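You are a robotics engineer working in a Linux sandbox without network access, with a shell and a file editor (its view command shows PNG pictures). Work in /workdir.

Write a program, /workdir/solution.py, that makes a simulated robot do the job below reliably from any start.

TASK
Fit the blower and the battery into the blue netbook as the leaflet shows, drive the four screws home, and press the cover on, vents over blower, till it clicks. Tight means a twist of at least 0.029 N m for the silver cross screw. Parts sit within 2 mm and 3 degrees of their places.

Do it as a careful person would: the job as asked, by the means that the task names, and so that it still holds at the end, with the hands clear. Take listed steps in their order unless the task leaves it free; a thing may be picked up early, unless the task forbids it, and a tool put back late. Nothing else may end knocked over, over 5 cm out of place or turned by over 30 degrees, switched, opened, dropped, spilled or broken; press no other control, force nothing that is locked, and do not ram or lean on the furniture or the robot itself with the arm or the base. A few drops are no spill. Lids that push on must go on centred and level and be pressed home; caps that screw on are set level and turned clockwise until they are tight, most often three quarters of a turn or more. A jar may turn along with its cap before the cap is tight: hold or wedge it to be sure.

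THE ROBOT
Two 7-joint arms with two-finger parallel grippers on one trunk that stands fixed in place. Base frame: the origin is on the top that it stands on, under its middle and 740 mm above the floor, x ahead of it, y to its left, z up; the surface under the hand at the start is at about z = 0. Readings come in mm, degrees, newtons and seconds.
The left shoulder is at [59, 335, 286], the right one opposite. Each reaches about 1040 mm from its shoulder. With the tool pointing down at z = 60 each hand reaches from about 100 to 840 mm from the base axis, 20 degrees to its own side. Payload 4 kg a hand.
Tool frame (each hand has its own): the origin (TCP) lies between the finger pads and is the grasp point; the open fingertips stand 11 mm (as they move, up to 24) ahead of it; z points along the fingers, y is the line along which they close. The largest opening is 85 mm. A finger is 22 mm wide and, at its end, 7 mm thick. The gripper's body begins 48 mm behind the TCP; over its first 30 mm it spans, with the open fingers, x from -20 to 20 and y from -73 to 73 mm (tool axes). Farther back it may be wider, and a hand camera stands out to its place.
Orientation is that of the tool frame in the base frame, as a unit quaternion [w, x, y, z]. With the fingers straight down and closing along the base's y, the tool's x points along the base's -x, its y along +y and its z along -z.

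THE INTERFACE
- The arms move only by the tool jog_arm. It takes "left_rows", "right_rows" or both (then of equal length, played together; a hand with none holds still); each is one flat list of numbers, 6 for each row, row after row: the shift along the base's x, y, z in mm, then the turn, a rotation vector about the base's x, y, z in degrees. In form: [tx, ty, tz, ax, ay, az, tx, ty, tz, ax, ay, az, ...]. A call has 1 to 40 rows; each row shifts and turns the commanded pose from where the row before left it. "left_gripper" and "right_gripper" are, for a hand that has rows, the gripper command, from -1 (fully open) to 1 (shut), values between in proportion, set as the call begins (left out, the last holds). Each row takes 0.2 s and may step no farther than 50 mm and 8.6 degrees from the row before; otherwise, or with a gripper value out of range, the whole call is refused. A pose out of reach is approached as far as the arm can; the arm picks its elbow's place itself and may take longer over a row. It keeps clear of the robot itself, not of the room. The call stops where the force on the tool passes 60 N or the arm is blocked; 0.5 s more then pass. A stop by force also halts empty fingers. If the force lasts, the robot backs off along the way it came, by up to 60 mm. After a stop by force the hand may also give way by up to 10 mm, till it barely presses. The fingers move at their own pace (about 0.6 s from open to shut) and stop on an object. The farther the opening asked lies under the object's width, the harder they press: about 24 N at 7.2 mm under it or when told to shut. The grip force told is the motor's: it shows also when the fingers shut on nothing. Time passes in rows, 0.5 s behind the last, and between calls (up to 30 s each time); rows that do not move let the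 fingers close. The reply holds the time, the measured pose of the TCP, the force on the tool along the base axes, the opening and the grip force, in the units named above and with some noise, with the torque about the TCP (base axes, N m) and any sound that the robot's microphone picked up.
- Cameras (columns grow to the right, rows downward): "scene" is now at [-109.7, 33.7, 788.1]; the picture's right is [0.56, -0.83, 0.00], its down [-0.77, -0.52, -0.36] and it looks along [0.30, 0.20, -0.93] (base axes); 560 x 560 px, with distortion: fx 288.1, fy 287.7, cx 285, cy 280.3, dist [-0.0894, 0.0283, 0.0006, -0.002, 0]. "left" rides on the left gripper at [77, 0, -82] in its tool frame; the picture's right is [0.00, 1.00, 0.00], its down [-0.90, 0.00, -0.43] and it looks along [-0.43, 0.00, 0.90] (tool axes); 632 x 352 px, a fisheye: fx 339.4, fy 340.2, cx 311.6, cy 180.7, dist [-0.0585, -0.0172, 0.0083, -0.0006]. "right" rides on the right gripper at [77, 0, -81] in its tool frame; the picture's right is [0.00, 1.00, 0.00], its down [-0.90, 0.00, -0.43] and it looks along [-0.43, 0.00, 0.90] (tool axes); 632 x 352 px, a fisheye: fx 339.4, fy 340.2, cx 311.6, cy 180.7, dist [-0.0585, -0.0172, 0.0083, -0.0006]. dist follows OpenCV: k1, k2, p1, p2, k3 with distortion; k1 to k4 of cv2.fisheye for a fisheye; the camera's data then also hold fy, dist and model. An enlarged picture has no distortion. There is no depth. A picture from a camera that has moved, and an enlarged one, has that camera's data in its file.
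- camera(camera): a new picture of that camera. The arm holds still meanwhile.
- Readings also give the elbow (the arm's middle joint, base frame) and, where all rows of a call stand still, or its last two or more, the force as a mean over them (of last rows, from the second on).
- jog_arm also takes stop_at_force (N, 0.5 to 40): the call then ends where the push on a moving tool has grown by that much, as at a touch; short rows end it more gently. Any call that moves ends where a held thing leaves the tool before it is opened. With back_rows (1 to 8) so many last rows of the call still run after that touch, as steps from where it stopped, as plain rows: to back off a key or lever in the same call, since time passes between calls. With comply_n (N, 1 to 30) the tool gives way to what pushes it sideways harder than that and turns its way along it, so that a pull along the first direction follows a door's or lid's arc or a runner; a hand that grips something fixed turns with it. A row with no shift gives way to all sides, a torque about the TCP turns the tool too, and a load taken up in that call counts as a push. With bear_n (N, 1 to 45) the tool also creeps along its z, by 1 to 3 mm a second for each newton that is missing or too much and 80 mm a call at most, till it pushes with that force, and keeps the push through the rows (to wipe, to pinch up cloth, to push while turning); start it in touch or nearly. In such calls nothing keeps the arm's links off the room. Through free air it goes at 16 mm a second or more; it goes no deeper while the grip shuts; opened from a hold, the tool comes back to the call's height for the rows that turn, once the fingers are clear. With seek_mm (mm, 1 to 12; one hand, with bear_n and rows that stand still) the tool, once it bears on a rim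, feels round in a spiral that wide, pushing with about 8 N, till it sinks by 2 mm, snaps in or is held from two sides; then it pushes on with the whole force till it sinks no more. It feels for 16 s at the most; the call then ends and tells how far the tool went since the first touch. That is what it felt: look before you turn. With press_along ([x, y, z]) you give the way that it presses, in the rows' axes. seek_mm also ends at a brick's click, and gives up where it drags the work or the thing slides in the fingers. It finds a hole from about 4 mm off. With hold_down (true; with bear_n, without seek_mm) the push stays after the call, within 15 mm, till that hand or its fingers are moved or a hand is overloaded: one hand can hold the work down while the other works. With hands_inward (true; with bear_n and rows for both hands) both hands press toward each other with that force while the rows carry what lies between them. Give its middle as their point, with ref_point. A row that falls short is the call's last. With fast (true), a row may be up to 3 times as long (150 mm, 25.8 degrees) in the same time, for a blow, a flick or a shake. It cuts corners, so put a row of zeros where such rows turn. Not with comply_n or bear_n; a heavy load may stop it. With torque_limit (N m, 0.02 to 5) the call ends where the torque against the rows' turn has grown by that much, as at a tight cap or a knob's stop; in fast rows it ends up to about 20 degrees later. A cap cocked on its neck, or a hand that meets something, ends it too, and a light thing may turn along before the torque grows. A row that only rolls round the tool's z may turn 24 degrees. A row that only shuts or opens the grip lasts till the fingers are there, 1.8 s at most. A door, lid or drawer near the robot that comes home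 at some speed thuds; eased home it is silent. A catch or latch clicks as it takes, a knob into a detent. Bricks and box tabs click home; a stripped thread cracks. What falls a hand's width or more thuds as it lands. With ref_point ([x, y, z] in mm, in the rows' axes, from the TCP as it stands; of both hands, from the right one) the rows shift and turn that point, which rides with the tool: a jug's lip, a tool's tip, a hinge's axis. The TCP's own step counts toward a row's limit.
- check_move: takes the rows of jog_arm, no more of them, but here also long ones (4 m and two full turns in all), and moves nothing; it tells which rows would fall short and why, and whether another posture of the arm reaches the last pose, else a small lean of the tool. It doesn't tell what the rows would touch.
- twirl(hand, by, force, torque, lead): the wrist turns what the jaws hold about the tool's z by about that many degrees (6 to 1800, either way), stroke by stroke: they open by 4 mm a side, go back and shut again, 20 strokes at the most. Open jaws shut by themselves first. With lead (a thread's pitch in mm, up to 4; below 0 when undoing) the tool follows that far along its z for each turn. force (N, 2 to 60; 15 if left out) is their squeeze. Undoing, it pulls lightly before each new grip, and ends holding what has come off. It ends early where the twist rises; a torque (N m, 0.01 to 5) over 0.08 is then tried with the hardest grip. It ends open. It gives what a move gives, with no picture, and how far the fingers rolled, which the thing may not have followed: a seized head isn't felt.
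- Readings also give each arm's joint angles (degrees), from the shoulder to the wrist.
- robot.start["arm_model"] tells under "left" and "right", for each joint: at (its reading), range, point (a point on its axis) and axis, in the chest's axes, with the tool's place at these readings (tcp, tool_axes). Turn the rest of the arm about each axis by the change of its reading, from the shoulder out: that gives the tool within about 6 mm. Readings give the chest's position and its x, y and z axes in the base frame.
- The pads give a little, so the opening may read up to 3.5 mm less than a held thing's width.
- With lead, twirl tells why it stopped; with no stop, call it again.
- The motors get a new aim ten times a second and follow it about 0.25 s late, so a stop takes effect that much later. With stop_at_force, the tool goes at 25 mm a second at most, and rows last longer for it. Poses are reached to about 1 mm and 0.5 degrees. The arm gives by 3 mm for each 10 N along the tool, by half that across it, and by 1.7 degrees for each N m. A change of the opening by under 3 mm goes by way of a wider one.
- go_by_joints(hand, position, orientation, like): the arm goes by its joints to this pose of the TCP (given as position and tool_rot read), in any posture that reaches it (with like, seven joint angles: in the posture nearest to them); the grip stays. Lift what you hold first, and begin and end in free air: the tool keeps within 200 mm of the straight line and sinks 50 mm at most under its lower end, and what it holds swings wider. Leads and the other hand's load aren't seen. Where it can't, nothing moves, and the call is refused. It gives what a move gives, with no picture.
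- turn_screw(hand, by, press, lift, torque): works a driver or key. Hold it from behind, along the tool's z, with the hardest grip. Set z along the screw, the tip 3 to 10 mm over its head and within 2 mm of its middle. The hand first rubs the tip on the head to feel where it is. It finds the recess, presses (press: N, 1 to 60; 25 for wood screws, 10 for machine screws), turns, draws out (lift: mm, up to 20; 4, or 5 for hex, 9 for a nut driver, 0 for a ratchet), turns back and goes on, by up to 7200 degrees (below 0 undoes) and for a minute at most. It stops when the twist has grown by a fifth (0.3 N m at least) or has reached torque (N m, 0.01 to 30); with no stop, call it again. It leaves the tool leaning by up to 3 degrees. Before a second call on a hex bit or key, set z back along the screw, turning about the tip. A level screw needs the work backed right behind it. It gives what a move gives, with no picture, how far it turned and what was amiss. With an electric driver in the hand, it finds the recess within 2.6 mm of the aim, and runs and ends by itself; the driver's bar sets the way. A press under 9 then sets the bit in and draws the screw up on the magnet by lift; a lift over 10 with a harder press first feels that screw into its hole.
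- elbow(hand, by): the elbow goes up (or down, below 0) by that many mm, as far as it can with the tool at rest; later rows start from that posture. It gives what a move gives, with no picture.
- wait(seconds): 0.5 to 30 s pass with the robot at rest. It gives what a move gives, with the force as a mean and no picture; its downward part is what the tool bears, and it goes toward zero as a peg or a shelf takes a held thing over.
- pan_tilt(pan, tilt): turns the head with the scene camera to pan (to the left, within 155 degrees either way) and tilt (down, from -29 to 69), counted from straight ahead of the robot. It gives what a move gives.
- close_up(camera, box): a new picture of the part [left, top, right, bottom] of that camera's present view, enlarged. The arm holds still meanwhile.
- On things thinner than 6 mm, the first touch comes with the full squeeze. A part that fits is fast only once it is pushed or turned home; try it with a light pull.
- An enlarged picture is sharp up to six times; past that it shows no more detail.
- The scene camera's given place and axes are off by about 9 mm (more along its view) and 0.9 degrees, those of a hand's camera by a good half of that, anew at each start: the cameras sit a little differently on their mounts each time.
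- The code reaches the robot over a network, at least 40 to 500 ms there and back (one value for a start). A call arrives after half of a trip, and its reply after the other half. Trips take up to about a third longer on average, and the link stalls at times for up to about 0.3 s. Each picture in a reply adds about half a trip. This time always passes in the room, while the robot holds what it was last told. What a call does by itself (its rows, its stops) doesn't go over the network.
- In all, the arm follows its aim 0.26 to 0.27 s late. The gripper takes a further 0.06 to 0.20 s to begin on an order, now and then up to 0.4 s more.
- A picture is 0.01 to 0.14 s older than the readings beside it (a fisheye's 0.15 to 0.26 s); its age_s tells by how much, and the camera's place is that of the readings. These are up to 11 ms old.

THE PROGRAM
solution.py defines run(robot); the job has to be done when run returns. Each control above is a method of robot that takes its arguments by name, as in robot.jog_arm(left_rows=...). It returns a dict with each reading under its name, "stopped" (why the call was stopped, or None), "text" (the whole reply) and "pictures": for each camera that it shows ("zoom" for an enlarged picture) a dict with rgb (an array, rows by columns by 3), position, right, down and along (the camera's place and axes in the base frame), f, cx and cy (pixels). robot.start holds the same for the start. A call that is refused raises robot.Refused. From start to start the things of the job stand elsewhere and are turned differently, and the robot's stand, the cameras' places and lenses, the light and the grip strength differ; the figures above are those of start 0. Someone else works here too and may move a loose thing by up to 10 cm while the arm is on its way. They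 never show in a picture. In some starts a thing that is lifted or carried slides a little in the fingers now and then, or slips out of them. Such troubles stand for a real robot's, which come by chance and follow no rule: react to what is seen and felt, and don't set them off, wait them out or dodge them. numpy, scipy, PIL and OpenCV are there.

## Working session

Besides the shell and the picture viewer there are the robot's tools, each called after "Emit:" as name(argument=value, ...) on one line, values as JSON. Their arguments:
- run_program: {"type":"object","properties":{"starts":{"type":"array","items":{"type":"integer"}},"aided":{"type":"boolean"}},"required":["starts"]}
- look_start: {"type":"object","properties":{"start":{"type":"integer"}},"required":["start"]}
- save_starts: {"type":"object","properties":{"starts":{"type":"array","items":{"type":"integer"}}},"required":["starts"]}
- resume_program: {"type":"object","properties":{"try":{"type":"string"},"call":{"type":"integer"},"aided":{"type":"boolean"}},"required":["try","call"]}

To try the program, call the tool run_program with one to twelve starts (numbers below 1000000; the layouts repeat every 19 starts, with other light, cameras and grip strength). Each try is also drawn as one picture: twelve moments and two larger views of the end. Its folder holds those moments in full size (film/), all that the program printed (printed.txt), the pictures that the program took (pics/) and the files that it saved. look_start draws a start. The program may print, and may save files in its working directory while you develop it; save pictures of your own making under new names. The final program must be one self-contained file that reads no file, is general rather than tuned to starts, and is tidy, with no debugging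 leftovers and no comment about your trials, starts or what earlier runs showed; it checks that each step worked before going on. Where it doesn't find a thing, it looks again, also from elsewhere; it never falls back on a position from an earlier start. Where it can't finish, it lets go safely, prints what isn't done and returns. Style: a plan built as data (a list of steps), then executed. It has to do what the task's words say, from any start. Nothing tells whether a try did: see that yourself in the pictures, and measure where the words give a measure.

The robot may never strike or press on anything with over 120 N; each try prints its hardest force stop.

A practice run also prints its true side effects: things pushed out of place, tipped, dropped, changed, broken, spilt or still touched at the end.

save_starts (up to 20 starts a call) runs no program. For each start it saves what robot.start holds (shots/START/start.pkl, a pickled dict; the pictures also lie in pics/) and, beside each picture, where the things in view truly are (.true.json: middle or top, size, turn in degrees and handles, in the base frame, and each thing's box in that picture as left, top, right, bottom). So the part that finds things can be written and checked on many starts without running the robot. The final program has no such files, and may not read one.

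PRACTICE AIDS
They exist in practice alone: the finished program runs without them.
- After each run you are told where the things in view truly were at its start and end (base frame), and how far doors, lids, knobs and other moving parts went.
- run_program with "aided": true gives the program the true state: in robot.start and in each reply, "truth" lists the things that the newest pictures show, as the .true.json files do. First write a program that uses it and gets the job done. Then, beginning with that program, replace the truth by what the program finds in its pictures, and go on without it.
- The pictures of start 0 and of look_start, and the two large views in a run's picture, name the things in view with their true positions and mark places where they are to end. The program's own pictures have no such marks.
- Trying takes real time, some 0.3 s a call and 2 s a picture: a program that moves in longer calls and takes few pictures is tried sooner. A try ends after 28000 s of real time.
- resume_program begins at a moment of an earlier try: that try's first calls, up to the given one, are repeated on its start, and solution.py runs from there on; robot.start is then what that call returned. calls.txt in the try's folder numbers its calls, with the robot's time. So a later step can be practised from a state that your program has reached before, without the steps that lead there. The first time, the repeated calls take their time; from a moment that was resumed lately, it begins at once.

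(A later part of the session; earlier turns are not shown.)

```bash
cd /workdir && cat src/h_*.py
```

```text
# ---------------------------------------------------------------- picking up and putting down

Grasp = namedtuple("Grasp", "hand hold posture score")
Held = namedtuple("Held", "thing grip")
FINGER_ROOM, HANDLE_CORNERS = 14, 22.85
SPIRAL = [(0, 0)] + [(radius * np.cos(angle), radius * np.sin(angle)) for radius, count in ((1, 6), (2, 10))
                     for angle in np.arange(count) * 2 * np.pi / count]


class Handler(Bench):
    """Moves things about. `held` is the thing in the working hand with its pose in the tool's axes."""

    held = None

    def near(self, pose):
        """What the fingers' ends may come close to when they hold a thing at this pose."""
        return ["table"] + [name for name, blocks in self.room.items()
                            if any(box_distance(block, pose[:3, 3]) < 4 for block in blocks)]

    def placing(self, hand, thing, hold, goal, near=None):
        """The stance in which the hand has the thing at the goal. A round thing may be turned."""
        yaws = np.arange(-180, 180, 15) if thing.model.round else np.zeros(1)
        return hand.stance([goal @ flat(yaw=yaw) @ hold for yaw in yaws], thing.width + 8, 0.03 * np.abs(yaws),
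                           touching=self.near(goal) + [thing.name], rise=thing.rise, near=near)

    def best_grasp(self, thing, pose, goal, hands=None):
        """The best way to take the thing at `pose` so that the same hand can put it at `goal`, or None."""
        best = Grasp(None, None, None, UNFIT / 2)
        for hand in sorted(hands or self.hands.values(), key=lambda hand: hand is not self.hand):
            for cost, holds in thing.holds:
                cost += 6 * (hand is not self.hand) + 4 * (not hand.calibrated)
                if best.score > 28 - cost:
                    break
                start = hand.stance(pose @ np.array(holds), thing.width + FINGER_ROOM,
                                    touching=self.near(pose) + [thing.name], rise=thing.rise)
                if start.score - cost > best.score:
                    hold = inverse(pose) @ start.pose
                    score = min(start.score, self.placing(hand, thing, hold, goal, start.posture).score) - cost
                    best = max(best, Grasp(hand, hold, start.posture, score), key=lambda grasp: grasp.score)
        return best if best.hand else None

    def confirm(self, thing, earlier):
        """With the fingers just over the thing: is it still there? If so, measure it in both pictures."""
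        if thing.model is SCREW:
            heads = screw_heads([self.hand.look(thing.middle, 12)], thing.middle, 4, thing.pose[2, 3])
            return bool(heads) and heads[0].ring > 0.6
        target = self.foot if thing is self.driver else thing
        view = self.hand.look(target.middle, target.model.radius + 10)
        fit = fit_lying(target.model, [earlier, view], target.pose, 2)
        if measure(target.model, [view], fit.pose, 1, np.zeros(6)).score < 0.4:
            return False
        self.note(target, fit.pose)
        return True

    def take(self, thing, grasp, view):
        """Grip the thing and lift it. False if it wasn't where the picture showed it."""
        hand = self.hand
        hand.fingers(thing.width + FINGER_ROOM)
        hand.approach(Stance(thing.pose @ grasp.hold, grasp.posture, 0), thing.rise)
        if not self.confirm(thing, view):
            return False
        target = thing.pose @ grasp.hold
        hand.settle(flat(z=thing.rise) @ target, 1.2)
        met = hand.touch(thing.rise - 4, 4, step=3)
        short = (hand.pose - target)[2, 3]
        if not met or short < 4:
            hand.settle(flat(z=met * max(short + 0.7, 0)) @ target, 0.8)
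            hand.fingers(0)
            if thing is self.driver:
                self.regrip_flats()
            if abs(hand.opening - thing.width) < 3:
                self.lift_off(thing)
                return True
            hand.fingers(thing.width + FINGER_ROOM)
        hand.nudge(flat(z=thing.rise) @ target)
        return False

    def regrip_flats(self):
        """While the fingers are on the edges of the driver's eight-sided handle, turn them toward its flats."""
        hand, way = self.hand, -np.sign(self.hand.posture[6]) * self.hand.linkage.signs[6]
        for _ in range(3):
            before = hand.opening
            if before < self.driver.width + 0.2:
                return
            hand.fingers(self.driver.width + FINGER_ROOM)
            hand.settle(hand.pose @ flat(yaw=way * (22.5 - np.degrees(np.arccos(min(before / HANDLE_CORNERS, 1))))))
            hand.fingers(0)
            way *= -1 if hand.opening > before + 0.3 else 1

    def lift_off(self, thing):
        grip = inverse(self.hand.pose) @ thing.pose
        grip[1, 3] *= not thing.model.round
        del self.room[thing.name]
        if thing.pose[2, 3] > 10 and "netbook" not in self.near(thing.pose):
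            footprint = flat(*thing.pose[:2, 3], 0, yaw_of(thing.pose))
            self.room["clutter"].append(box(footprint, *thing.bodies[0][:2], (0, thing.pose[2, 3])))
        self.hold(thing, grip)
        self.hand.lift(thing.rise)

    def hold(self, thing, grip):
        self.held, self.hand.load = Held(thing, grip), thing.balls(grip)

    @property
    def held_pose(self):
        return self.hand.pose @ self.held.grip

    def carry(self, goal):
        """Bring the held thing over the goal."""
        thing, grip = self.held
        stance = self.placing(self.hand, thing, inverse(grip), goal)
        if stance.posture is None:
            raise Trouble(f"the {thing.name} can't be brought to its place as it is held")
        self.hand.approach(stance, thing.rise)

    def check_grip(self):
        """Measure how a flat thing sits in the fingers. Gives the picture with the thing marked as hidden."""
        hand, (thing, grip) = self.hand, self.held
        view = hand.look(apply(hand.pose, (0, 0, 30)), 150)
        pivot = hand.pose @ flat(z=fingertips(hand.opening) - 4)
        play = (3, 0.3, 1.5, 3 if thing is self.cover else 0.7, 3, 0.7)
        fit = max((measure(thing.model, [view], self.held_pose, reach, play, pivot) for reach in (2.5, 7)),
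                  key=lambda fit: fit.score)
        if fit.score > 0.5:
            self.hold(thing, inverse(hand.pose) @ fit.pose)
        for block in thing.blocks(self.held_pose):
            view.hide(box_corners(block))
        return view

    def hold_at(self, pose, within=0.6):
        """Move the held thing to a pose close by. A round thing stays turned as it is."""
        if self.held.thing.model.round:
            pose = pose @ flat(yaw=yaw_of(inverse(pose) @ self.held_pose))
        self.hand.settle(pose @ inverse(self.held.grip), within)

    def feel(self, goal, above, force, below=3):
        """Lower the held thing from `above` over the goal till it meets something. Gives the height that is left."""
        self.hold_at(flat(z=above) @ goal)
        self.hand.touch(above + below, force, step=0.6)
        return (self.held_pose - goal)[2, 3]

    def ease_in(self, goal, above, force, slack, step):
        """Lower the held thing into its seat, trying round about if it rides up. True once it is down."""
        for dx, dy in np.multiply(SPIRAL, step):
            left = self.feel(flat(dx, dy) @ goal, above, force)
            if left < slack:
                return True
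            self.hand.lift(2)
            above = left + 2
        return False

    def release(self):
        thing, pose = self.held.thing, self.held_pose
        self.hand.fingers(self.hand.opening + 9)
        self.held = None
        self.note(thing, pose)
        self.hand.lift(thing.rise)

    def free_place(self, thing, suits):
        """A bare place on the table, near the thing, that `suits`."""
        spots = corners(range(40, 480, 20), range(-400, 800, 20), (10,))
        gaps = [box_distance(block, spots) for name, blocks in self.room.items()
                if name not in ("table", thing.name) for block in blocks]
        gaps += [length(spots[:, :2] - hand.linkage.shoulder[:2]) - 180 for hand in self.hands.values()]
        lack = np.maximum(thing.model.radius + 30 - np.min(gaps, 0), 0)
        places = []
        for spot in spots[np.argsort(20 * lack + length(spots - thing.middle))]:
            if all(length(spot[:2] - place[:2, 3]) > 70 for place in places) and len(places) < 12:
                places.append(flat(*spot[:2], 0, 0 if thing.model.round else yaw_of(thing.pose)))
        for place in filter(suits, places):
            return place
        raise Trouble(f"there is no free place for the {thing.name}")

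    def set_down(self, place):
        self.carry(place)
        self.feel(place, 8, 1.5, below=6)
        self.release()

    def move_aside(self, thing, goal):
        """Put the thing on a free place from which it can be brought to `goal`."""
        place = self.free_place(thing, lambda place: apart(place, thing.pose) > 40
                                and self.best_grasp(thing, thing.pose, place) and self.best_grasp(thing, place, goal))
        if self.pick(thing, place, direct=True):
            self.set_down(place)

    def screw_in_the_way(self, thing, view, goal):
        """A screw that stands on the thing, or so near that the thing can't be gripped."""
        if thing not in (self.blower, self.battery):
            return None
        base = thing.pose[2, 3] + thing.model.level
        for head in filter(is_screw, screw_heads([view], thing.middle, thing.model.radius, base, 6)):
            if min(box_distance(block, apply(head.pose, (0, 0, -3))) for block in thing.blocks(thing.pose)) < 0:
                return self.note_screw(head.pose)
        if self.screws and not self.best_grasp(thing, thing.pose, goal):
            screw = min(self.screws, key=lambda screw: apart(screw.pose, thing.pose))
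            return screw if apart(screw.pose, thing.pose) < 70 else None
        return None

    def pick(self, thing, goal, hands=None, direct=False):
        """Take the thing with a hand that can bring it to the goal. False if a screw turns out to be none."""
        for _ in range(6):
            grasp = thing.pose is not None and self.best_grasp(thing, thing.pose, goal, hands)
            self.use(grasp.hand if grasp else self.hand)
            view = (self.locate_screw(thing) if thing.model is SCREW
                    else self.locate(self.foot if thing is self.driver else thing))
            if view is None:
                return False
            screw = self.screw_in_the_way(thing, view, goal)
            grasp = self.best_grasp(thing, thing.pose, goal, hands)
            if screw:
                self.move_aside(screw, self.netbook.pose @ flat(*HOLES[2], SCREW_SET))
            elif grasp is None and (direct or thing is self.driver):
                raise Trouble(f"the {thing.name} is out of reach")
            elif grasp is None:
                self.move_aside(thing, goal)
            elif grasp.hand is self.hand and self.take(thing, grasp, view):
                return True
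        raise Trouble(f"the {thing.name} could not be gripped")
```

```bash
cd /workdir && cat src/i_*.py src/j_*.py; cat dev/hooks.py dev/r.py
```

```text
# ---------------------------------------------------------------- the steps of the job

SEATS = {"blower": flat(-85, 43.7, 10), "battery": flat(0, -50, 10), "cover": flat(0, 0, 19)}
SCREW_SET, SCREW_HOME, TAB_TOP, BATTERY_TOP = 15.0, 10.0, 18.2, 19.0
FLOOR, RECESS, STROKE, LEANS = 10.0, 3.0, 180, (0, 2, 4, 6, 8)
PRESS, TIGHT, EXTRA = 6, 0.029, {}


class Fitter(Handler):
    def track_netbook(self, view):
        """Refine the netbook's pose from a picture of a part of it; search for it if it has been moved."""
        for part in (self.blower, self.battery):
            if part.seat is not None:
                view.hide(box_corners(*part.blocks(part.pose)))
        fit = measure(NETBOOK, [view], self.netbook.pose, 2, (0.7, 0.7, 0, 0, 0, 0.2))
        if fit.score > 0.6:
            self.note(self.netbook, fit.pose)
        return fit

    def fit_part(self, part):
        """Put the blower or the battery into its bay."""
        seat = SEATS[part.name]
        self.pick(part, self.netbook.pose @ seat)
        self.carry(self.netbook.pose @ seat)
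        self.track_netbook(self.check_grip())
        self.ease_in(self.netbook.pose @ seat, 10, 3, 1.5, 0.7)
        self.hand.jog([[0] * 6] * 5, bear_n=8)
        self.hand.nudge(self.hand.pose)
        self.release()
        self.check_seated(part)

    def check_seated(self, part):
        self.track_netbook(self.locate(part))
        seat = inverse(self.netbook.pose) @ part.pose
        error = inverse(SEATS[part.name]) @ seat
        if length(error[:3, 3]) > 1.5 or length(turn_of(error)) > 2:
            raise Trouble(f"the {part.name} doesn't sit in its place")
        self.note(part, part.pose, seat)

    def hole(self, index, height):
        """Midway between the middle of a standoff and that of the battery's tab over it."""
        middle = (apply(self.netbook.pose, (*HOLES[index], 0)) + apply(self.battery.pose, (*TABS[index], 0))) / 2
        return flat(*middle[:2], height)

    def set_screw(self, index):
        """Stand a screw in its hole."""
        hand = self.pick_screw(self.hole(index, SCREW_SET))
        self.carry(self.hole(index, SCREW_SET))
        head = apply(self.held_pose, (0, 0, SCREW.level))
        view = hand.look(head, 14)
        seen = screw_heads([view], head, 4, self.held_pose[2, 3])
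        if seen and seen[0].ring > 0.55:
            self.hold(self.held.thing, inverse(hand.pose) @ flat(*(seen[0].pose - self.held_pose)[:3, 3]) @ self.held_pose)
        beside = flat(*3.7 * hand.pose[:2, 1]) @ self.hole(index, TAB_TOP)
        self.slide_along_sight(SCREW.level, self.feel(beside, 5, 2, below=5))
        hand.lift(2)
        if not self.ease_in(self.hole(index, SCREW_SET), 5.2, 2, 1.5, 0.8):
            raise Trouble("the screw doesn't find its hole")
        screw = self.held.thing
        self.release()
        view = self.view_of(screw, 14)
        seen = screw_heads([view], screw.middle, 5, SCREW_SET)
        if not seen or apart(seen[0].pose, self.hole(index, 0)) > 1.5:
            raise Trouble("the screw doesn't stand in its hole")
        self.forget(screw)

    def slide_along_sight(self, level, drop):
        """A touch has shown the held thing to be lower by `drop`: move it along the camera's ray to `level`."""
        pose = self.held_pose
        ray = apply(pose, (0, 0, level)) - apply(self.hand.pose @ self.hand.eye, self.hand.mount[:3])
        self.hold(self.held.thing, inverse(self.hand.pose) @ flat(*(ray * -drop / ray[2])) @ pose)

    def pick_screw(self, goal):
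        for _ in range(10):
            if not self.screws:
                self.survey()
                self.find_things()
            if not self.screws:
                break
            if self.pick(min(self.screws, key=lambda screw: apart(screw.pose, goal)), goal):
                return self.hand
        raise Trouble("no loose screw is in sight")

    # -- driving

    def driving_stance(self, hand, index, grip):
        """The stance at the start of a stroke. The driver leans a little where the arm needs that."""
        tip, best = self.hole(index, SCREW_HOME + SCREW.level), Stance(None, None, UNFIT)
        for lean in LEANS:
            if best.score > 28 - 4 * lean:
                break
            options = itertools.product(range(0, 360, 30 if lean else 360), range(0, 360, 15))
            stance = hand.stance([tip @ flat(yaw=way) @ frame(turn=(lean, 0, 0)) @ flat(yaw=yaw) @ inverse(grip)
                                  for way, yaw in options], self.driver.width, 4 * lean, rise=20, stroke=STROKE)
            best = max(best, stance, key=lambda stance: stance.score)
        return best

    def take_driver(self, index):
        """Have the driver in a hand that can drive this screw."""
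        grip, home = inverse(self.driver.holds[0][1][0]), self.driver.pose
        scores = {hand: self.driving_stance(hand, index, grip).score + 12 * (self.held is not None and hand is self.hand)
                  for hand in self.hands.values() if self.best_grasp(self.driver, home, home, [hand])}
        hand = max(scores, key=scores.get, default=None)
        if hand is None or scores[hand] < UNFIT / 2:
            raise Trouble("no hand can reach both the screwdriver and the screw")
        if self.held and hand is not self.hand:
            self.stow_driver()
        if not self.held:
            self.pick(self.driver, home, [hand])
            self.driver_stowed = False

    def check_driver(self, reach=8):
        """Measure how the driver has swung in the fingers. Gives the picture."""
        hand = self.hand
        view = hand.look(apply(self.held_pose, (0, 0, 12)), 21 + reach)
        fit = measure(DRIVER, [view], self.held_pose, reach, (0, 0.3, 0, 0.3, 4, 0), hand.pose @ flat(z=8))
        if fit.score < 0.5:
            raise Trouble("the screwdriver has slid in the fingers")
        self.hold(self.driver, inverse(hand.pose) @ fit.pose)
        return view

    def gauge_driver(self, index, axis):
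        """Find the driver's tip: by a touch on the netbook's floor, and by a picture."""
        hand = self.hand
        floor = flat(*apply(self.netbook.pose, (0.78 * HOLES[index][0], -5, FLOOR))) @ axis
        self.hold_at(flat(z=34) @ floor, 2)
        drop = self.feel(floor, 10, 2, below=8)
        self.hold(self.driver, inverse(hand.pose) @ flat(z=-drop) @ self.held_pose)
        hand.lift(32)
        self.check_driver()

    def aim_at_screw(self, head):
        """From one picture: how the driver sits in the fingers, and where the screw's head is now."""
        before, view = self.held_pose, self.check_driver(3)
        if apart(before, self.held_pose) > 2.5:
            raise Trouble("the screwdriver has slid in the fingers")
        seen = screw_heads([view], head, 4, head[2] - SCREW.level)
        if not seen or seen[0].ring < 0.55:
            raise Trouble("the screw is not under the screwdriver")
        return np.r_[seen[0].pose[:2, 3], head[2]]

    def drive_screw(self, index):
        self.take_driver(index)
        hand = self.hand
        stance = self.driving_stance(hand, index, self.held.grip)
        hand.approach(stance, 22)
        axis = frame(turn=turn_of(stance.pose @ self.held.grip))
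        self.check_driver()
        self.track_netbook(hand.look(apply(hand.pose, (0, 0, 70)), 110))
        self.gauge_driver(index, axis)
        head = self.hole(index, SCREW_SET + SCREW.level)[:3, 3]
        for _ in range(30):
            hover = flat(*head) @ axis @ flat(z=13) @ inverse(self.held.grip)
            if abs(hand.posture[2]) > 30:
                hand.approach(Stance(hover, stance.posture, 0), 15)
            hand.settle(hover, 3)
            head = self.aim_at_screw(head)
            hand.settle(flat(*head) @ axis @ flat(z=2.5) @ inverse(self.held.grip), 1)
            reply = hand.roll(-STROKE, self.held_pose, [[0] * 6] * 3, bear_n=PRESS, torque_limit=0.07, **EXTRA)
            top = self.held_pose[2, 3] + RECESS
            if head[2] - 1.5 < top < head[2] + 0.5:
                head[2] = max(top, SCREW_HOME + SCREW.level)
            tight = reply["stopped"] and top < SCREW_HOME + SCREW.level + 1 and self.tighten()
            hand.nudge(flat(*(head[2] + 13 - self.held_pose[2, 3]) * axis[:3, 2]) @ hand.pose)
            if tight:
                return hand.lift(12)
            hand.roll((yaw_of(inverse(self.held_pose) @ axis) + 90) % 360 - 90, self.held_pose)
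        raise Trouble("the screw doesn't get tight")

    def twist(self):
        """The mean of several readings of the twist on the driver."""
        axis = self.held_pose[:3, 2]
        return np.mean([self.hand.command("wait", seconds=0.5)[self.hand.side + "_torque"] @ axis for _ in range(6)])

    def tighten(self):
        """Turn on a little at a time till the twist is well over that which counts as tight."""
        for _ in range(3):
            if self.twist() > 2 * TIGHT:
                return True
            self.hand.roll(-8, self.held_pose)
        return False

    def stow_driver(self):
        if not self.held:
            return
        view = self.locate(self.foot)
        goal = flat(*self.foot.pose[:2, 3], self.driver.base)
        self.carry(goal)
        self.check_driver()
        if not self.ease_in(goal, 38, 3, 5, 1.2):
            raise Trouble("the screwdriver doesn't go into its foot")
        self.driver_yaw = yaw_of(self.held_pose)
        self.release()
        self.driver_stowed = True

    def fit_cover(self):
        seat = SEATS["cover"]
        self.pick(self.cover, self.netbook.pose @ seat)
        self.carry(self.netbook.pose @ seat)
        self.check_grip()
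        self.link.heard = ""
        self.ease_in(self.netbook.pose @ seat, 12, 3, 3.5, 1)
        self.hand.jog([[0] * 6] * 5, bear_n=8)
        self.hand.nudge(self.hand.pose)
        self.release()
        self.locate(self.cover)

# ---------------------------------------------------------------- the plan

Step = namedtuple("Step", "words action arguments")


def make_plan(fitter):
    return [Step("look at the table", fitter.look_round, ()),
            Step("fit the blower", fitter.fit_part, (fitter.blower,)),
            Step("fit the battery", fitter.fit_part, (fitter.battery,)),
            *[Step(f"stand a screw in hole {index + 1}", fitter.set_screw, (index,)) for index in range(4)],
            *[Step(f"drive the screw in hole {index + 1} home", fitter.drive_screw, (index,)) for index in range(4)],
            Step("put the screwdriver back", fitter.stow_driver, ()),
            Step("press the cover on", fitter.fit_cover, ()),
            Step("take the hands away", fitter.park, ())]


def run(robot):
    fitter = Fitter(robot)
    for step in make_plan(fitter):
        step.action(*step.arguments)

# ======== development hooks ========
import pickle as _pk, time as _time, traceback as _tb, os as _os, sys as _sys
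LOG=[]; TAG=['']; TRUTH=[None]; CALLS=[]; WALL={}; FIT=[None]
_T0=_time.time()
_look=Camera.look
def _logged(self,point,radius):
    v=_look(self,point,radius)
    if v is not None:
        d=dict(rgb=cv2.imencode('.png',v.rgb.astype(np.uint8))[1].tobytes(),f=v.f,centre=v.centre,carrier=v.carrier,aim=v.aim,mount=v.mount.copy(),
               clear=cv2.imencode('.png',v.clear)[1].tobytes(),cam=self.name,t=self.link.now['t'],point=np.array(point,float),radius=radius,
               tag=TAG[0]+':'+'<'.join(_sys._getframe(i).f_code.co_name for i in (2,3,4)),truth=TRUTH[0],call=len(CALLS))
        if self.name!='scene':
            d.update(tool=self.pose,opening=self.opening)
            if FIT[0] and FIT[0].held: d['held']=(FIT[0].held.thing.name,FIT[0].held.grip)
        LOG.append(d); v.index=len(LOG)-1
    return v
Camera.look=_logged
_call=Link.call
def _called(self,control,**a):
    t=_time.time(); r=_call(self,control,**a); w=WALL.setdefault(control,[0,0]); w[0]+=1; w[1]+=_time.time()-t
    if r.get('truth'): TRUTH[0]=r['truth']
    CALLS.append((control,{k:np.array(v) if isinstance(v,np.ndarray) else v for k,v in a.items()},{k:v for k,v in r.items() if k not in('pictures','truth','arm_model')},TAG[0]))
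    for l in r['text'].splitlines():
        if any(k in l for k in('heard','leant','left the tool','blocked')): say('   !!',control,l[:150])
    return r
Link.call=_called
_OUT=open('trace.txt','w',buffering=1)
def say(*a): print(f'[{len(CALLS)} p{len(LOG)} t{CALLS and FIT[0].link.now["t"] or 0:.0f}]',*a,file=_OUT)
def show(T): return np.round(np.r_[T[:3,3],yaw_of(T),tilt_of(T)],1).tolist()
def brief(x):
    if isinstance(x,Fit): return f'Fit({show(x.pose)} {x.score:.2f} {x.shown:.2f})'
    if isinstance(x,Sighting): return f'Head({show(x.pose)[:3]} {x.ring:.2f} {x.cross:.2f})'
    if isinstance(x,Grasp): return f'Grasp({x.hand.side} {show(x.hold@inverse(DOWN))} {x.posture.round().tolist()} {x.score:.0f})'
    if isinstance(x,Stance) and x.posture is None: return 'Stance(None)'
    if isinstance(x,Stance): return f'Stance({show(x.pose@inverse(DOWN))} {None if x.posture is None else x.posture.round().tolist()} {x.score:.0f})'
    if isinstance(x,(Thing,)): return x.name
    if isinstance(x,Hand): return x.side
    if isinstance(x,View): return f'p{x.index}'
    if isinstance(x,Model): return [k for k,v in globals().items() if v is x][0]
    if isinstance(x,np.ndarray): return str(show(x)) if x.shape==(4,4) else str(np.round(x,1).tolist())
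    if isinstance(x,(list,tuple)): return '['+' '.join(brief(y) for y in x[:6])+']'
    if isinstance(x,(float,np.floating)): return f'{x:.2f}'
    return str(x)
_depth=[0]
def watch(owner,name,args=9,inner=False):
    f=owner[name] if isinstance(owner,dict) else getattr(owner,name)
    def g(*a,**k):
        quiet=_depth[0]>0; _depth[0]+=not inner
        try: r=f(*a,**k)
        finally: _depth[0]-=not inner
        b=a if isinstance(owner,dict) else a[1:]
        if not quiet: say(' ',name,*[brief(x) for x in b[:args]],'->',brief(r))
        return r
    if isinstance(owner,dict): owner[name]=g
    else: setattr(owner,name,g)
for _n,_k in (('search',2),('fit_lying',2),('measure',2),('screw_heads',2),('specks',0)): watch(globals(),_n,_k)
for _n,_k in (('best_grasp',1),('driving_stance',2),('free_place',1),('twist',0)): watch(Fitter,_n,_k)
for _n,_k in (('feel',2),('take',1),('hold',2),('use',1)): watch(Fitter,_n,_k,True)
_jog=Hand.jog
def _jogged(self,rows,**o):
    r=_jog(self,rows,**o)
    if 'bear_n' in o or self.side+'_gripper' in o:
        h=FIT[0].held
        say('  jog',{k:v for k,v in o.items() if k!='ref_point'},show(FIT[0].held_pose if h else self.pose),'j3,7',self.posture[[2,6]].round().tolist(),'open',self.opening,r[self.side+'_contact_force'],r[self.side+'_torque'],r['stopped'] or '')
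    return r
Hand.jog=_jogged
_cmd=Hand.command
def _cmded(self,control,**a):
    r=_cmd(self,control,**a)
    if control=='turn_screw':
        h=FIT[0].held; say('  turn',a['by'],'->',r.get('turned'),r['stopped'],show(FIT[0].held_pose),self.posture.round().tolist(),'open',self.opening)
    return r
Hand.command=_cmded
def snapshot(f):
    return dict(call=len(CALLS),start={k:v for k,v in _START[0].items() if k!='truth'},room={k:[tuple(b) for b in v] for k,v in f.room.items()},
        mounts={k:c.mount.copy() for k,c in {**f.hands,'scene':f.head}.items()},cal={k:h.calibrated for k,h in f.hands.items()},
        things={k:(t.pose,t.seat) for k,t in f.things.items()},screws=[(s.name,s.pose) for s in f.screws],hand=f.hand and f.hand.side,
        held=f.held and (f.held.thing.name,f.held.grip),plain={k:v for k,v in f.__dict__.items() if isinstance(v,(bool,int,float,set))})
_START=[None]
def restore(robot,S):
    now=robot.start; robot.start=S['start']; f=Fitter(robot); f.link.now=now
    f.room.clear(); f.room.update({k:[Box(*b) for b in v] for k,v in S['room'].items()})
    for k,c in {**f.hands,'scene':f.head}.items(): c.mount[:]=S['mounts'][k]
    for k,h in f.hands.items(): h.calibrated=S['cal'][k]
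    for k,t in f.things.items(): t.pose,t.seat=S['things'][k]
    for n,p in S['screws']: s=new_screw(0); s.name=n; s.pose=p; f.screws.append(s)
    f.numbers=itertools.count(50); f.hand=f.hands.get(S['hand']); f.__dict__.update(S['plain'])
    if S['held']: f.hold(f.things[S['held'][0]],S['held'][1])
    return f
STATES={}
_make_plan=make_plan; _run=run; _Fitter=Fitter
RESUME=None; ONLY=None
def make_plan(f):
    FIT[0]=f
    def wrap(i,step):
        def action(*a):
            TAG[0]=str(i); STATES.setdefault(i,snapshot(f)); say('STEP',i,step.words)
            try: return step.action(*a)
            except Exception as e:
                say('TROUBLE',repr(e),'at',' < '.join(x.name for x in _tb.extract_tb(e.__traceback__)[::-1] if x.name not in('g','action'))); raise
        return step._replace(action=action)
    return [wrap(i,s) for i,s in enumerate(_make_plan(f)) if ONLY is None or i in ONLY]
def run(robot):
    global Fitter
    TRUTH[0]=robot.start.get('truth'); _START[0]=robot.start
    if RESUME:
        S=_pk.load(open(f'/workdir/runs/{RESUME[0]}/states.pkl','rb'))[RESUME[1]]; _START[0]=S['start']; f=restore(robot,S); Fitter=lambda robot: f
    try: _run(robot)
    finally:
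        say('END wall',round(_time.time()-_T0),'cpu',round(_time.process_time()),{k:(n,round(t)) for k,(n,t) in WALL.items()})
        _pk.dump((LOG,CALLS),open('log.pkl','wb')); _pk.dump(STATES,open('states.pkl','wb'))
RESUME=('030_start0',7); ONLY=(7,8,9,10,11,12,13)
_ds=Fitter.drive_screw
def _d(self,index):
    global LEANS,EXTRA
    LEANS=((0,),(0,),(6,),(0,))[index]; EXTRA=({},dict(comply_n=1.5),{},{})[index]
    for k in range(2):
      try: return _ds(self,index)
      except Trouble as e:
        say('failed',e); EXTRA={}
        if isinstance(e,Slipped): raise
        self.hand.lift(20)
Fitter.drive_screw=_d
```

```bash
cd /workdir && cat src/c_*.py src/d_*.py
```

```text
# ---------------------------------------------------------------- pictures

class View:
    """An enlarged picture. `mount` is the shared correction of its camera's given place and axes."""

    def __init__(self, picture, carrier, mount):
        self.rgb = picture["rgb"].astype(np.float32)
        self.f, self.centre = picture["f"], np.array([picture["cx"], picture["cy"]])
        self.carrier, self.mount, self.aim = carrier, mount, np.eye(4)
        self.aim[:3, :3] = carrier[:3, :3].T @ axes_of(picture)
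        self.clear = (self.rgb.sum(-1) > 0).astype(np.uint8)
        self.clear[:2] = self.clear[-2:] = self.clear[:, :2] = self.clear[:, -2:] = 0

    @property
    def camera(self):
        return self.carrier @ frame(self.mount[:3], self.mount[3:]) @ self.aim

    def pixels(self, points):
        local = apply(inverse(self.camera), points)
        return self.centre + self.f * local[..., :2] / np.maximum(local[..., 2:], 1e-3)

    def ground(self, pixels, height):
        """Where the rays through these pixels meet the level plane at `height`."""
        camera, offsets = self.camera, (np.asarray(pixels, float) - self.centre) / self.f
        rays = offsets @ camera[:3, :2].T + camera[:3, 2]
        return camera[:3, 3] + rays * (height - camera[2, 3]) / np.minimum(rays[..., 2:], -0.05)

    def sample(self, points):
        """The colours at a grid of points, and where they are not hidden."""
        pixels = np.clip(self.pixels(points), -9, 9999).astype(np.float32)
        return (cv2.remap(self.rgb, pixels, None, cv2.INTER_LINEAR),
                cv2.remap(self.clear, pixels, None, cv2.INTER_NEAREST) > 0)

    def hide(self, points):
        """Mark the convex body with these corners as part of the robot."""
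        ahead = apply(inverse(self.camera), points)[:, 2] > 5
        if ahead.sum() > 2:
            hull = cv2.convexHull(np.clip(self.pixels(points[ahead]), -2e4, 2e4).astype(np.int32))
            cv2.fillConvexPoly(self.clear, hull, 0)


def axes_of(picture):
    left, _, right = np.linalg.svd(np.stack([picture["right"], picture["down"], picture["along"]], 1))
    return left @ right


class Chart:
    """Pictures laid flat on a level plane. Columns run along x, rows along y.

    Where pictures overlap the sharpest counts, but the first picture's camera goes before others.
    """

    def __init__(self, views, low, high, height, scale):
        self.low, self.scale = np.array(low[:2], float), scale
        xs, ys = (np.arange(low[i], high[i], scale) for i in (0, 1))
        self.rgb = np.zeros((len(ys), len(xs), 3), np.float32)
        self.views, self.height, self.source = views, height, np.full(self.rgb.shape[:2], -1)
        sharpness = np.zeros(self.rgb.shape[:2], np.float32)
        for index, view in enumerate(views):
            reach = view.ground(corners(*[(0, len(view.rgb))] * 2), height)[:, :2]
            (c0, r0), (c1, r1) = np.maximum(self.cell([reach.min(0), reach.max(0)]), 0).astype(int)
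            grid = np.stack(np.broadcast_arrays(xs[c0:c1], ys[r0:r1, None], height), -1)
            if not grid.size:
                continue
            detail = view.f / length(grid - view.camera[:3, 3])
            sharp, view.rgb = view.rgb, cv2.GaussianBlur(view.rgb, (0, 0), max(0.3, 0.4 * scale * detail.mean()))
            colours, clear = view.sample(grid)
            view.rgb = sharp
            detail += 100 * (view.mount is views[0].mount)
            better = clear & (detail > sharpness[r0:r1, c0:c1])
            self.rgb[r0:r1, c0:c1][better] = colours[better]
            sharpness[r0:r1, c0:c1][better] = detail[better]
            self.source[r0:r1, c0:c1][better] = index
        self.seen = sharpness > 0

    def cell(self, points):
        return (np.asarray(points, float)[..., :2] - self.low) / self.scale

    def place(self, cells):
        return self.low + np.asarray(cells, float) * self.scale

    def at(self, mask, points):
        column, row = np.moveaxis(np.clip(self.cell(points), 0, np.array(mask.shape[::-1]) - 1).astype(int), -1, 0)
        return mask[row, column]

    def filled(self, outline):
        hull = cv2.convexHull(np.round(self.cell(outline)).astype(np.int32))
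        return cv2.fillConvexPoly(np.zeros(self.seen.shape, np.uint8), hull, 1) > 0

    def shadow(self, blocks):
        """The part of the chart in which these boxes show."""
        mask = np.zeros_like(self.seen)
        for index in np.unique(self.source[self.seen]):
            view, part = self.views[index], self.source == index
            for block in blocks:
                mask |= part & self.filled(view.ground(view.pixels(box_corners(block)), self.height))
        return mask


def shades(rgb):
    """Brightness and two colour differences; light and colour cast only add to them."""
    red, green, blue = np.moveaxis(np.log(np.asarray(rgb, np.float32) + 10), -1, 0)
    return np.stack([(red + green + blue) / 3, blue - red, green - (red + blue) / 2], -1)


def peaks(score, spacing, count, least):
    """The highest separate peaks of a picture, as (column, row, value)."""
    score, found = score.copy(), []
    while len(found) < count and score.max() > least:
        row, column = np.unravel_index(score.argmax(), score.shape)
        found.append((column, row, score[row, column]))
        cv2.circle(score, (int(column), int(row)), int(spacing), float(least), -1)
    return found


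def likely_poses(model, views, low, high, base, yaws=range(0, 360, 6), cells=32):
    """Level poses, within a rectangle of the table, at which the pictures resemble the model; the best first."""
    scale = model.radius / cells
    margin = (int(model.radius / scale) + 4) * scale
    chart = Chart(views, np.subtract(low, margin), np.add(high, margin + scale), base + model.level, scale)
    if not chart.seen.any():
        return []
    image = shades(chart.rgb)
    image[~chart.seen] = np.median(image[chart.seen], 0)
    image = cv2.GaussianBlur(image - image.mean((0, 1)), (0, 0), 0.8)
    found = []
    for yaw in (0,) if model.round else yaws:
        paint, mask = model.painted(yaw, scale)
        mask = (mask / mask.sum()).astype(np.float32)
        paint = cv2.GaussianBlur(shades(paint), (0, 0), 0.8)
        paint -= np.einsum("ij,ijk->k", mask, paint)
        power = np.einsum("ij,ijk->", mask, paint ** 2)
        inner = np.s_[len(mask) // 2:-(len(mask) // 2), len(mask) // 2:-(len(mask) // 2)]
        spread = (cv2.filter2D((image ** 2).sum(-1), -1, mask) - (cv2.filter2D(image, -1, mask) ** 2).sum(-1))[inner]
        score = cv2.matchTemplate(image, paint * mask[..., None], cv2.TM_CCORR)
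        score /= np.sqrt(power * (np.maximum(spread, 0) + 0.1 * power))
        found += [(value, flat(*(chart.place((column, row)) + margin), base, yaw))
                  for column, row, value in peaks(score, 16, 2, 0.25)]
    best = []
    for _, pose in sorted(found, key=lambda entry: -entry[0]):
        if all(apart(pose, other) > model.radius / 4 or pose[:2, 0] @ other[:2, 0] < 0.9 for other in best):
            best.append(pose)
    return best[:4]


Match = namedtuple("Match", "view shown points pixels across found offsets")
Fit = namedtuple("Fit", "pose score shown")


def match_edges(model, pose, view, reach):
    """For each edge point that shows, the strongest fitting edge within `reach` mm across it."""
    eye = view.camera[:3, 3]
    points, shown = model.edges(apply(inverse(pose), eye))
    places, normals = apply(pose, points), model.normals @ pose[:3, :3].T
    tangents = np.cross(pose[:3, 2], normals)
    pixel = np.median(length(places - eye)) / view.f
    step = max(pixel * 0.7, reach / 12)
    count = int(np.ceil(max(reach, 2 * pixel) / step))
    offsets = np.arange(-count - 3, count + 4) * step
    lines = places[:, None] + offsets[:, None] * normals[:, None]
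    samples = [view.sample(lines + side * step * tangents[:, None]) for side in (-1.5, 0, 1.5)]
    shown &= samples[1][1].all(1)
    colours = sum(sample[0] for sample in samples) / 3
    inward = cv2.filter2D(colours, -1, np.array([[0.5, 1, 0, -1, -0.5]]))[:, 2:-2]
    strength = np.where(model.contrasts.any(1)[:, None], np.sum(inward * model.contrasts[:, None], -1), length(inward))
    strength /= colours.mean((1, 2))[:, None] + 30
    middle, inner = strength[:, 1:-1], offsets[3:-3]
    ridges = (middle >= strength[:, :-2]) & (middle >= strength[:, 2:]) & (middle > 0.07)
    best = np.argmax(ridges * np.minimum(middle, 0.6) * np.exp(-(inner / inner[-1]) ** 2), 1)
    rows = np.arange(len(best))
    a, b, c = (strength[rows, best + i] for i in range(3))
    offset = inner[best] + step * np.clip(0.5 * (c - a) / np.maximum(2 * b - a - c, 1e-6), -1, 1)
    edge = places + offset[:, None] * normals
    pixels = view.pixels(edge)
    across = unit(view.pixels(edge + tangents) - pixels)[:, ::-1] * (1, -1) * (length(edge - eye) / view.f)[:, None]
    slack = max(0.45, 1.2 * pixel)
    return Match(view, shown, points[shown], pixels[shown], across[shown] * 0.45 / slack,
                 ridges[rows, best][shown], offset[shown] / slack)


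LEVEL = (10, 10, 0, 0, 0, 10)
LOOSE = (10, 10, 6, 4, 4, 10)


def measure(model, views, pose, reach, play=LEVEL, pivot=None, mount=None, mount_play=(6, 6, 6, .6, .6, .6)):
    """Fit the model's edges to the pictures.

    `play` is how far the pose may be off along and about the axes of `pivot`. With `mount`,
    that camera's correction is fitted too. The score is the share of edge points that agree.
    """
    pivot = pose if pivot is None else pivot
    rest, play = inverse(pivot) @ pose, np.array(play, float)

    def posed(values):
        if mount is not None:
            mount[:] = values[6:] * mount_play
        return pivot @ frame(values[:3] * play[:3], values[3:6] * play[3:]) @ rest

    def errors(values):
        trial = posed(values)
        misses = np.concatenate([np.sum((m.view.pixels(apply(trial, m.points)) - m.pixels) * m.across, 1)[m.found]
                                 for m in matches]) / width
        return np.r_[misses / np.sqrt(1 + np.abs(misses)) / (1 + misses ** 2 / 16) ** 0.25, 0.7 * values]

    values = np.zeros(6) if mount is None else np.r_[np.zeros(6), mount / mount_play]
    for reach in np.geomspace(max(reach, 1), 0.8, 5):
        matches = [match_edges(model, posed(values), view, reach) for view in views]
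        width = reach / 3
        values = least_squares(errors, values, method="lm", diff_step=None, xtol=1e-4, max_nfev=120).x
    pose = posed(values)
    matches = [match_edges(model, pose, view, 0.8) for view in views]
    agree = np.concatenate([m.found & (np.abs(m.offsets) < 1) for m in matches])
    return Fit(pose, agree.sum() / (len(agree) + 4), np.any([m.shown for m in matches], 0).mean())


def convincing(fit):
    return fit.score > 0.6 and fit.shown > 0.2


def fit_lying(model, views, pose, reach):
    """Fit a thing that most likely lies level at the pose's height, but may not."""
    level = measure(model, views, flat(*pose[:3, 3], yaw_of(pose)), reach)
    if model.round or level.score > 0.93:
        return level
    loose = max((measure(model, views, start, reach, LOOSE) for start in (pose, level.pose)), key=lambda fit: fit.score)
    return loose if loose.score > level.score + 0.04 else level


def search(model, views, low, high, base):
    """The best fit of the model within a rectangle of the table, or None. Each camera is asked by itself."""
    fits = []
    for _, own in itertools.groupby(views, lambda view: id(view.mount)):
        own = list(own)
        for rough in likely_poses(model, own, low, high, base):
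            showing = [view for view in own if view.sample(apply(rough, model.points)[None])[1].mean() > 0.1]
            window = rough[:2, 3] + np.outer((-1, 1), (1, 1)) * model.radius / 16
            for pose in likely_poses(model, showing, *window, base, yaw_of(rough) + np.linspace(-4.5, 4.5, 7), 70)[:1]:
                fits.append(fit_lying(model, showing, pose, 2 + model.radius / 25))
                if fits[-1].score > 0.75 and fits[-1].shown > 0.7:
                    return fits[-1]
    return max(filter(convincing, fits), key=lambda fit: fit.score * min(fit.shown, 0.6), default=None)


# ---------------------------------------------------------------- finding screws

Sighting = namedtuple("Sighting", "pose ring cross")


def fourfold(image, centre, scale):
    """How much of the pattern round this pixel repeats with each quarter turn."""
    rings = np.multiply.outer(np.arange(1.2, 2.2, 0.15), np.exp(2j * np.pi * np.arange(48) / 48)) / scale
    samples = cv2.remap(image, np.float32(centre[0] + rings.real), np.float32(centre[1] + rings.imag), cv2.INTER_LINEAR)
    power = (np.abs(np.fft.rfft(samples) / 48) ** 2).mean(0)
    return power[4::4].sum() / (power[2:].sum() + 0.012 ** 2)


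def screw_heads(views, middle, radius, base, count=1):
    """Where a round head with a cross in it shows, for screws that stand at the height `base`."""
    scale = 0.1 if radius < 20 else 0.22
    chart = Chart(views, middle[:2] - radius - 4, middle[:2] + radius + 4, base + SCREW.level, scale)
    if not chart.seen.any():
        return []
    image = cv2.GaussianBlur(shades(chart.rgb), (0, 0), max(0.7, 0.16 / scale)) * np.float32((1, 2, 4))
    slopes = (cv2.Sobel(image, -1, 1, 0) + 1j * cv2.Sobel(image, -1, 0, 1)) / (8 * scale)
    power = (np.abs(slopes) ** 2).sum(-1) + 0.05 ** 2
    weight, direction = power ** 0.25, (slopes ** 2).sum(-1) / power
    steps = np.arange(-int(4.5 / scale), int(4.5 / scale) + 1) * scale
    offsets = steps + 1j * steps[:, None]

    def gather(values, kernel):
        return cv2.filter2D(values.astype(np.float32), -1, kernel.astype(np.float32))

    rim, outward = np.exp(-((np.abs(offsets) - 3.1) / 0.5) ** 2), np.exp(2j * np.angle(offsets))
    ring = (gather(weight * direction.real, rim * outward.real)
            + gather(weight * direction.imag, rim * outward.imag)) / gather(weight, rim)
    ring *= cv2.erode(chart.seen.astype(np.uint8), np.ones((int(5 / scale),) * 2), borderValue=0)
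    return [Sighting(flat(*chart.place((column, row)), base), value, fourfold(image[..., 0], (column, row), scale))
            for column, row, value in peaks(ring, 5 / scale, count, 0.45)]


def is_screw(head):
    return head.ring > 0.7 and head.cross > 0.22


# ---------------------------------------------------------------- the table and what stands on it

def table_pixels(chart):
    """Where the chart shows the bare green table."""
    tint = cv2.GaussianBlur(shades(chart.rgb), (0, 0), 0.8)
    greenish = chart.seen & (tint[..., 2] > 0.08) & (tint[..., 2] < 0.5)
    usual = np.median(tint[greenish], 0) if greenish.any() else np.zeros(3)
    return chart.seen & np.all(np.abs(tint - usual) < (0.9, 0.25, 0.45 * usual[2]), -1)


def balanced(views):
    """One camera's views, with their colours scaled so that the table looks as it does to the others."""
    views = list(filter(None, views))
    chart = Chart(views, (-80, -700), (600, 750), 0, 5)
    gain = MAT / np.median(chart.rgb[table_pixels(chart)], 0)
    for view in views:
        view.rgb *= gain
    return views


def morph(mask, operation, size):
    kernel = cv2.getStructuringElement(cv2.MORPH_ELLIPSE, (2 * int(size) + 1,) * 2)
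    return cv2.morphologyEx(mask.astype(np.uint8), operation, kernel) > 0


def patches(chart, mask, least, most=np.inf):
    """The outlines, on the table, of the mask's patches whose area lies within these bounds."""
    outlines, _ = cv2.findContours(mask.astype(np.uint8), cv2.RETR_EXTERNAL, cv2.CHAIN_APPROX_SIMPLE)
    return [chart.place(outline[:, 0]).astype(np.float32) for outline in outlines
            if least < cv2.contourArea(outline) * chart.scale ** 2 < most]


def specks(views, low, high, blocks):
    """The places of screw-sized things that lie by themselves on the table, outside these boxes."""
    chart = Chart(views, low, high, 9, 0.5)
    table = table_pixels(chart)
    other = morph(~table, cv2.MORPH_CLOSE, 2) & ~chart.shadow(blocks)
    found = []
    for outline in patches(chart, other, 9, 130):
        middle, radius = cv2.minEnclosingCircle(outline)
        if radius < 10 and chart.at(table, disc(*middle, radius + 2)).mean() > 0.7:
            found.append(np.array(middle))
    return found


def leaflet_box(chart, table, hull):
    """The leaning board whose foot is the hull's longest side that faces the robot."""
    left, right = max(zip(hull, np.roll(hull, -1, 0)), key=lambda side: (side[0] - side[1])[1] - 2.5 * np.ptp(side, 0)[0])
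    along = unit(left - right)
    on_line = hull[np.abs((hull - right) @ (along[1], -along[0])) < 9] @ along - right @ along
    ends = np.array([on_line.min(), on_line.max()])
    free = chart.at(table, right + np.outer(ends + (-14, 14), along))
    ends += max(0, 420 - np.ptp(ends)) * np.where(free, 0, (-1, 1))
    foot = flat(*right, 0, np.degrees(np.arctan2(-along[0], along[1])))
    return box(foot @ frame(turn=(0, 19, 0)), (0, 200), ends, (-100, 285))


def surroundings(views, known):
    """Boxes for the walls, the leaflets and whatever else stands on the table besides the `known` boxes."""
    chart = Chart(views, (-120, -1100), (900, 1200), 0, 2)
    table = table_pixels(chart)
    top = np.vstack([patch for patch in patches(chart, morph(table, cv2.MORPH_OPEN, 6), 20000) if patch[:, 0].min() < 400])
    far, right, left = top[top[:, 1] > -200, 0].max(), top[:, 1].min(), top[:, 1].max()
    walls = [box(flat(), (far, 3000), (-3000, 3000), (0, 3000)), box(flat(), (-3000, 3000), (left, 3000), (0, 3000))]
    (_, r0), (c1, r1) = chart.cell([(0, right + 30), (far - 30, left - 30)]).astype(int)
    busy = np.zeros_like(table)
    busy[r0:r1, :c1] = (morph(chart.seen, cv2.MORPH_ERODE, 10) & ~table)[r0:r1, :c1]
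    busy &= ~morph(chart.shadow(known), cv2.MORPH_DILATE, 4)
    tint = shades(chart.rgb) - np.median(shades(chart.rgb[table]), 0)
    paper = busy & (tint[..., 0] > 0) & (np.abs(tint[..., 1]) < 0.35)
    leaflets = []
    for outline in patches(chart, morph(morph(paper, cv2.MORPH_CLOSE, 2), cv2.MORPH_OPEN, 1), 20000):
        hull = cv2.convexHull(outline)[:, 0]
        if hull[:, 0].min() > 200:
            leaflets.append(leaflet_box(chart, table, hull))
            busy &= ~morph(chart.filled(hull), cv2.MORPH_DILATE, 5)
    clutter = []
    for outline in patches(chart, morph(busy, cv2.MORPH_OPEN, 2), 170):
        middle, (long, wide), yaw = cv2.minAreaRect(outline)
        height = np.clip(min(long, wide) / 2, 22, 80)
        spans = np.outer(np.array([long, wide]) / 2 + (height - 19) / 3, (-1, 1))
        clutter.append(box(flat(*middle, 0, yaw), *spans, (0, height)))
    return {"walls": walls, "leaflets": leaflets, "clutter": clutter}
```

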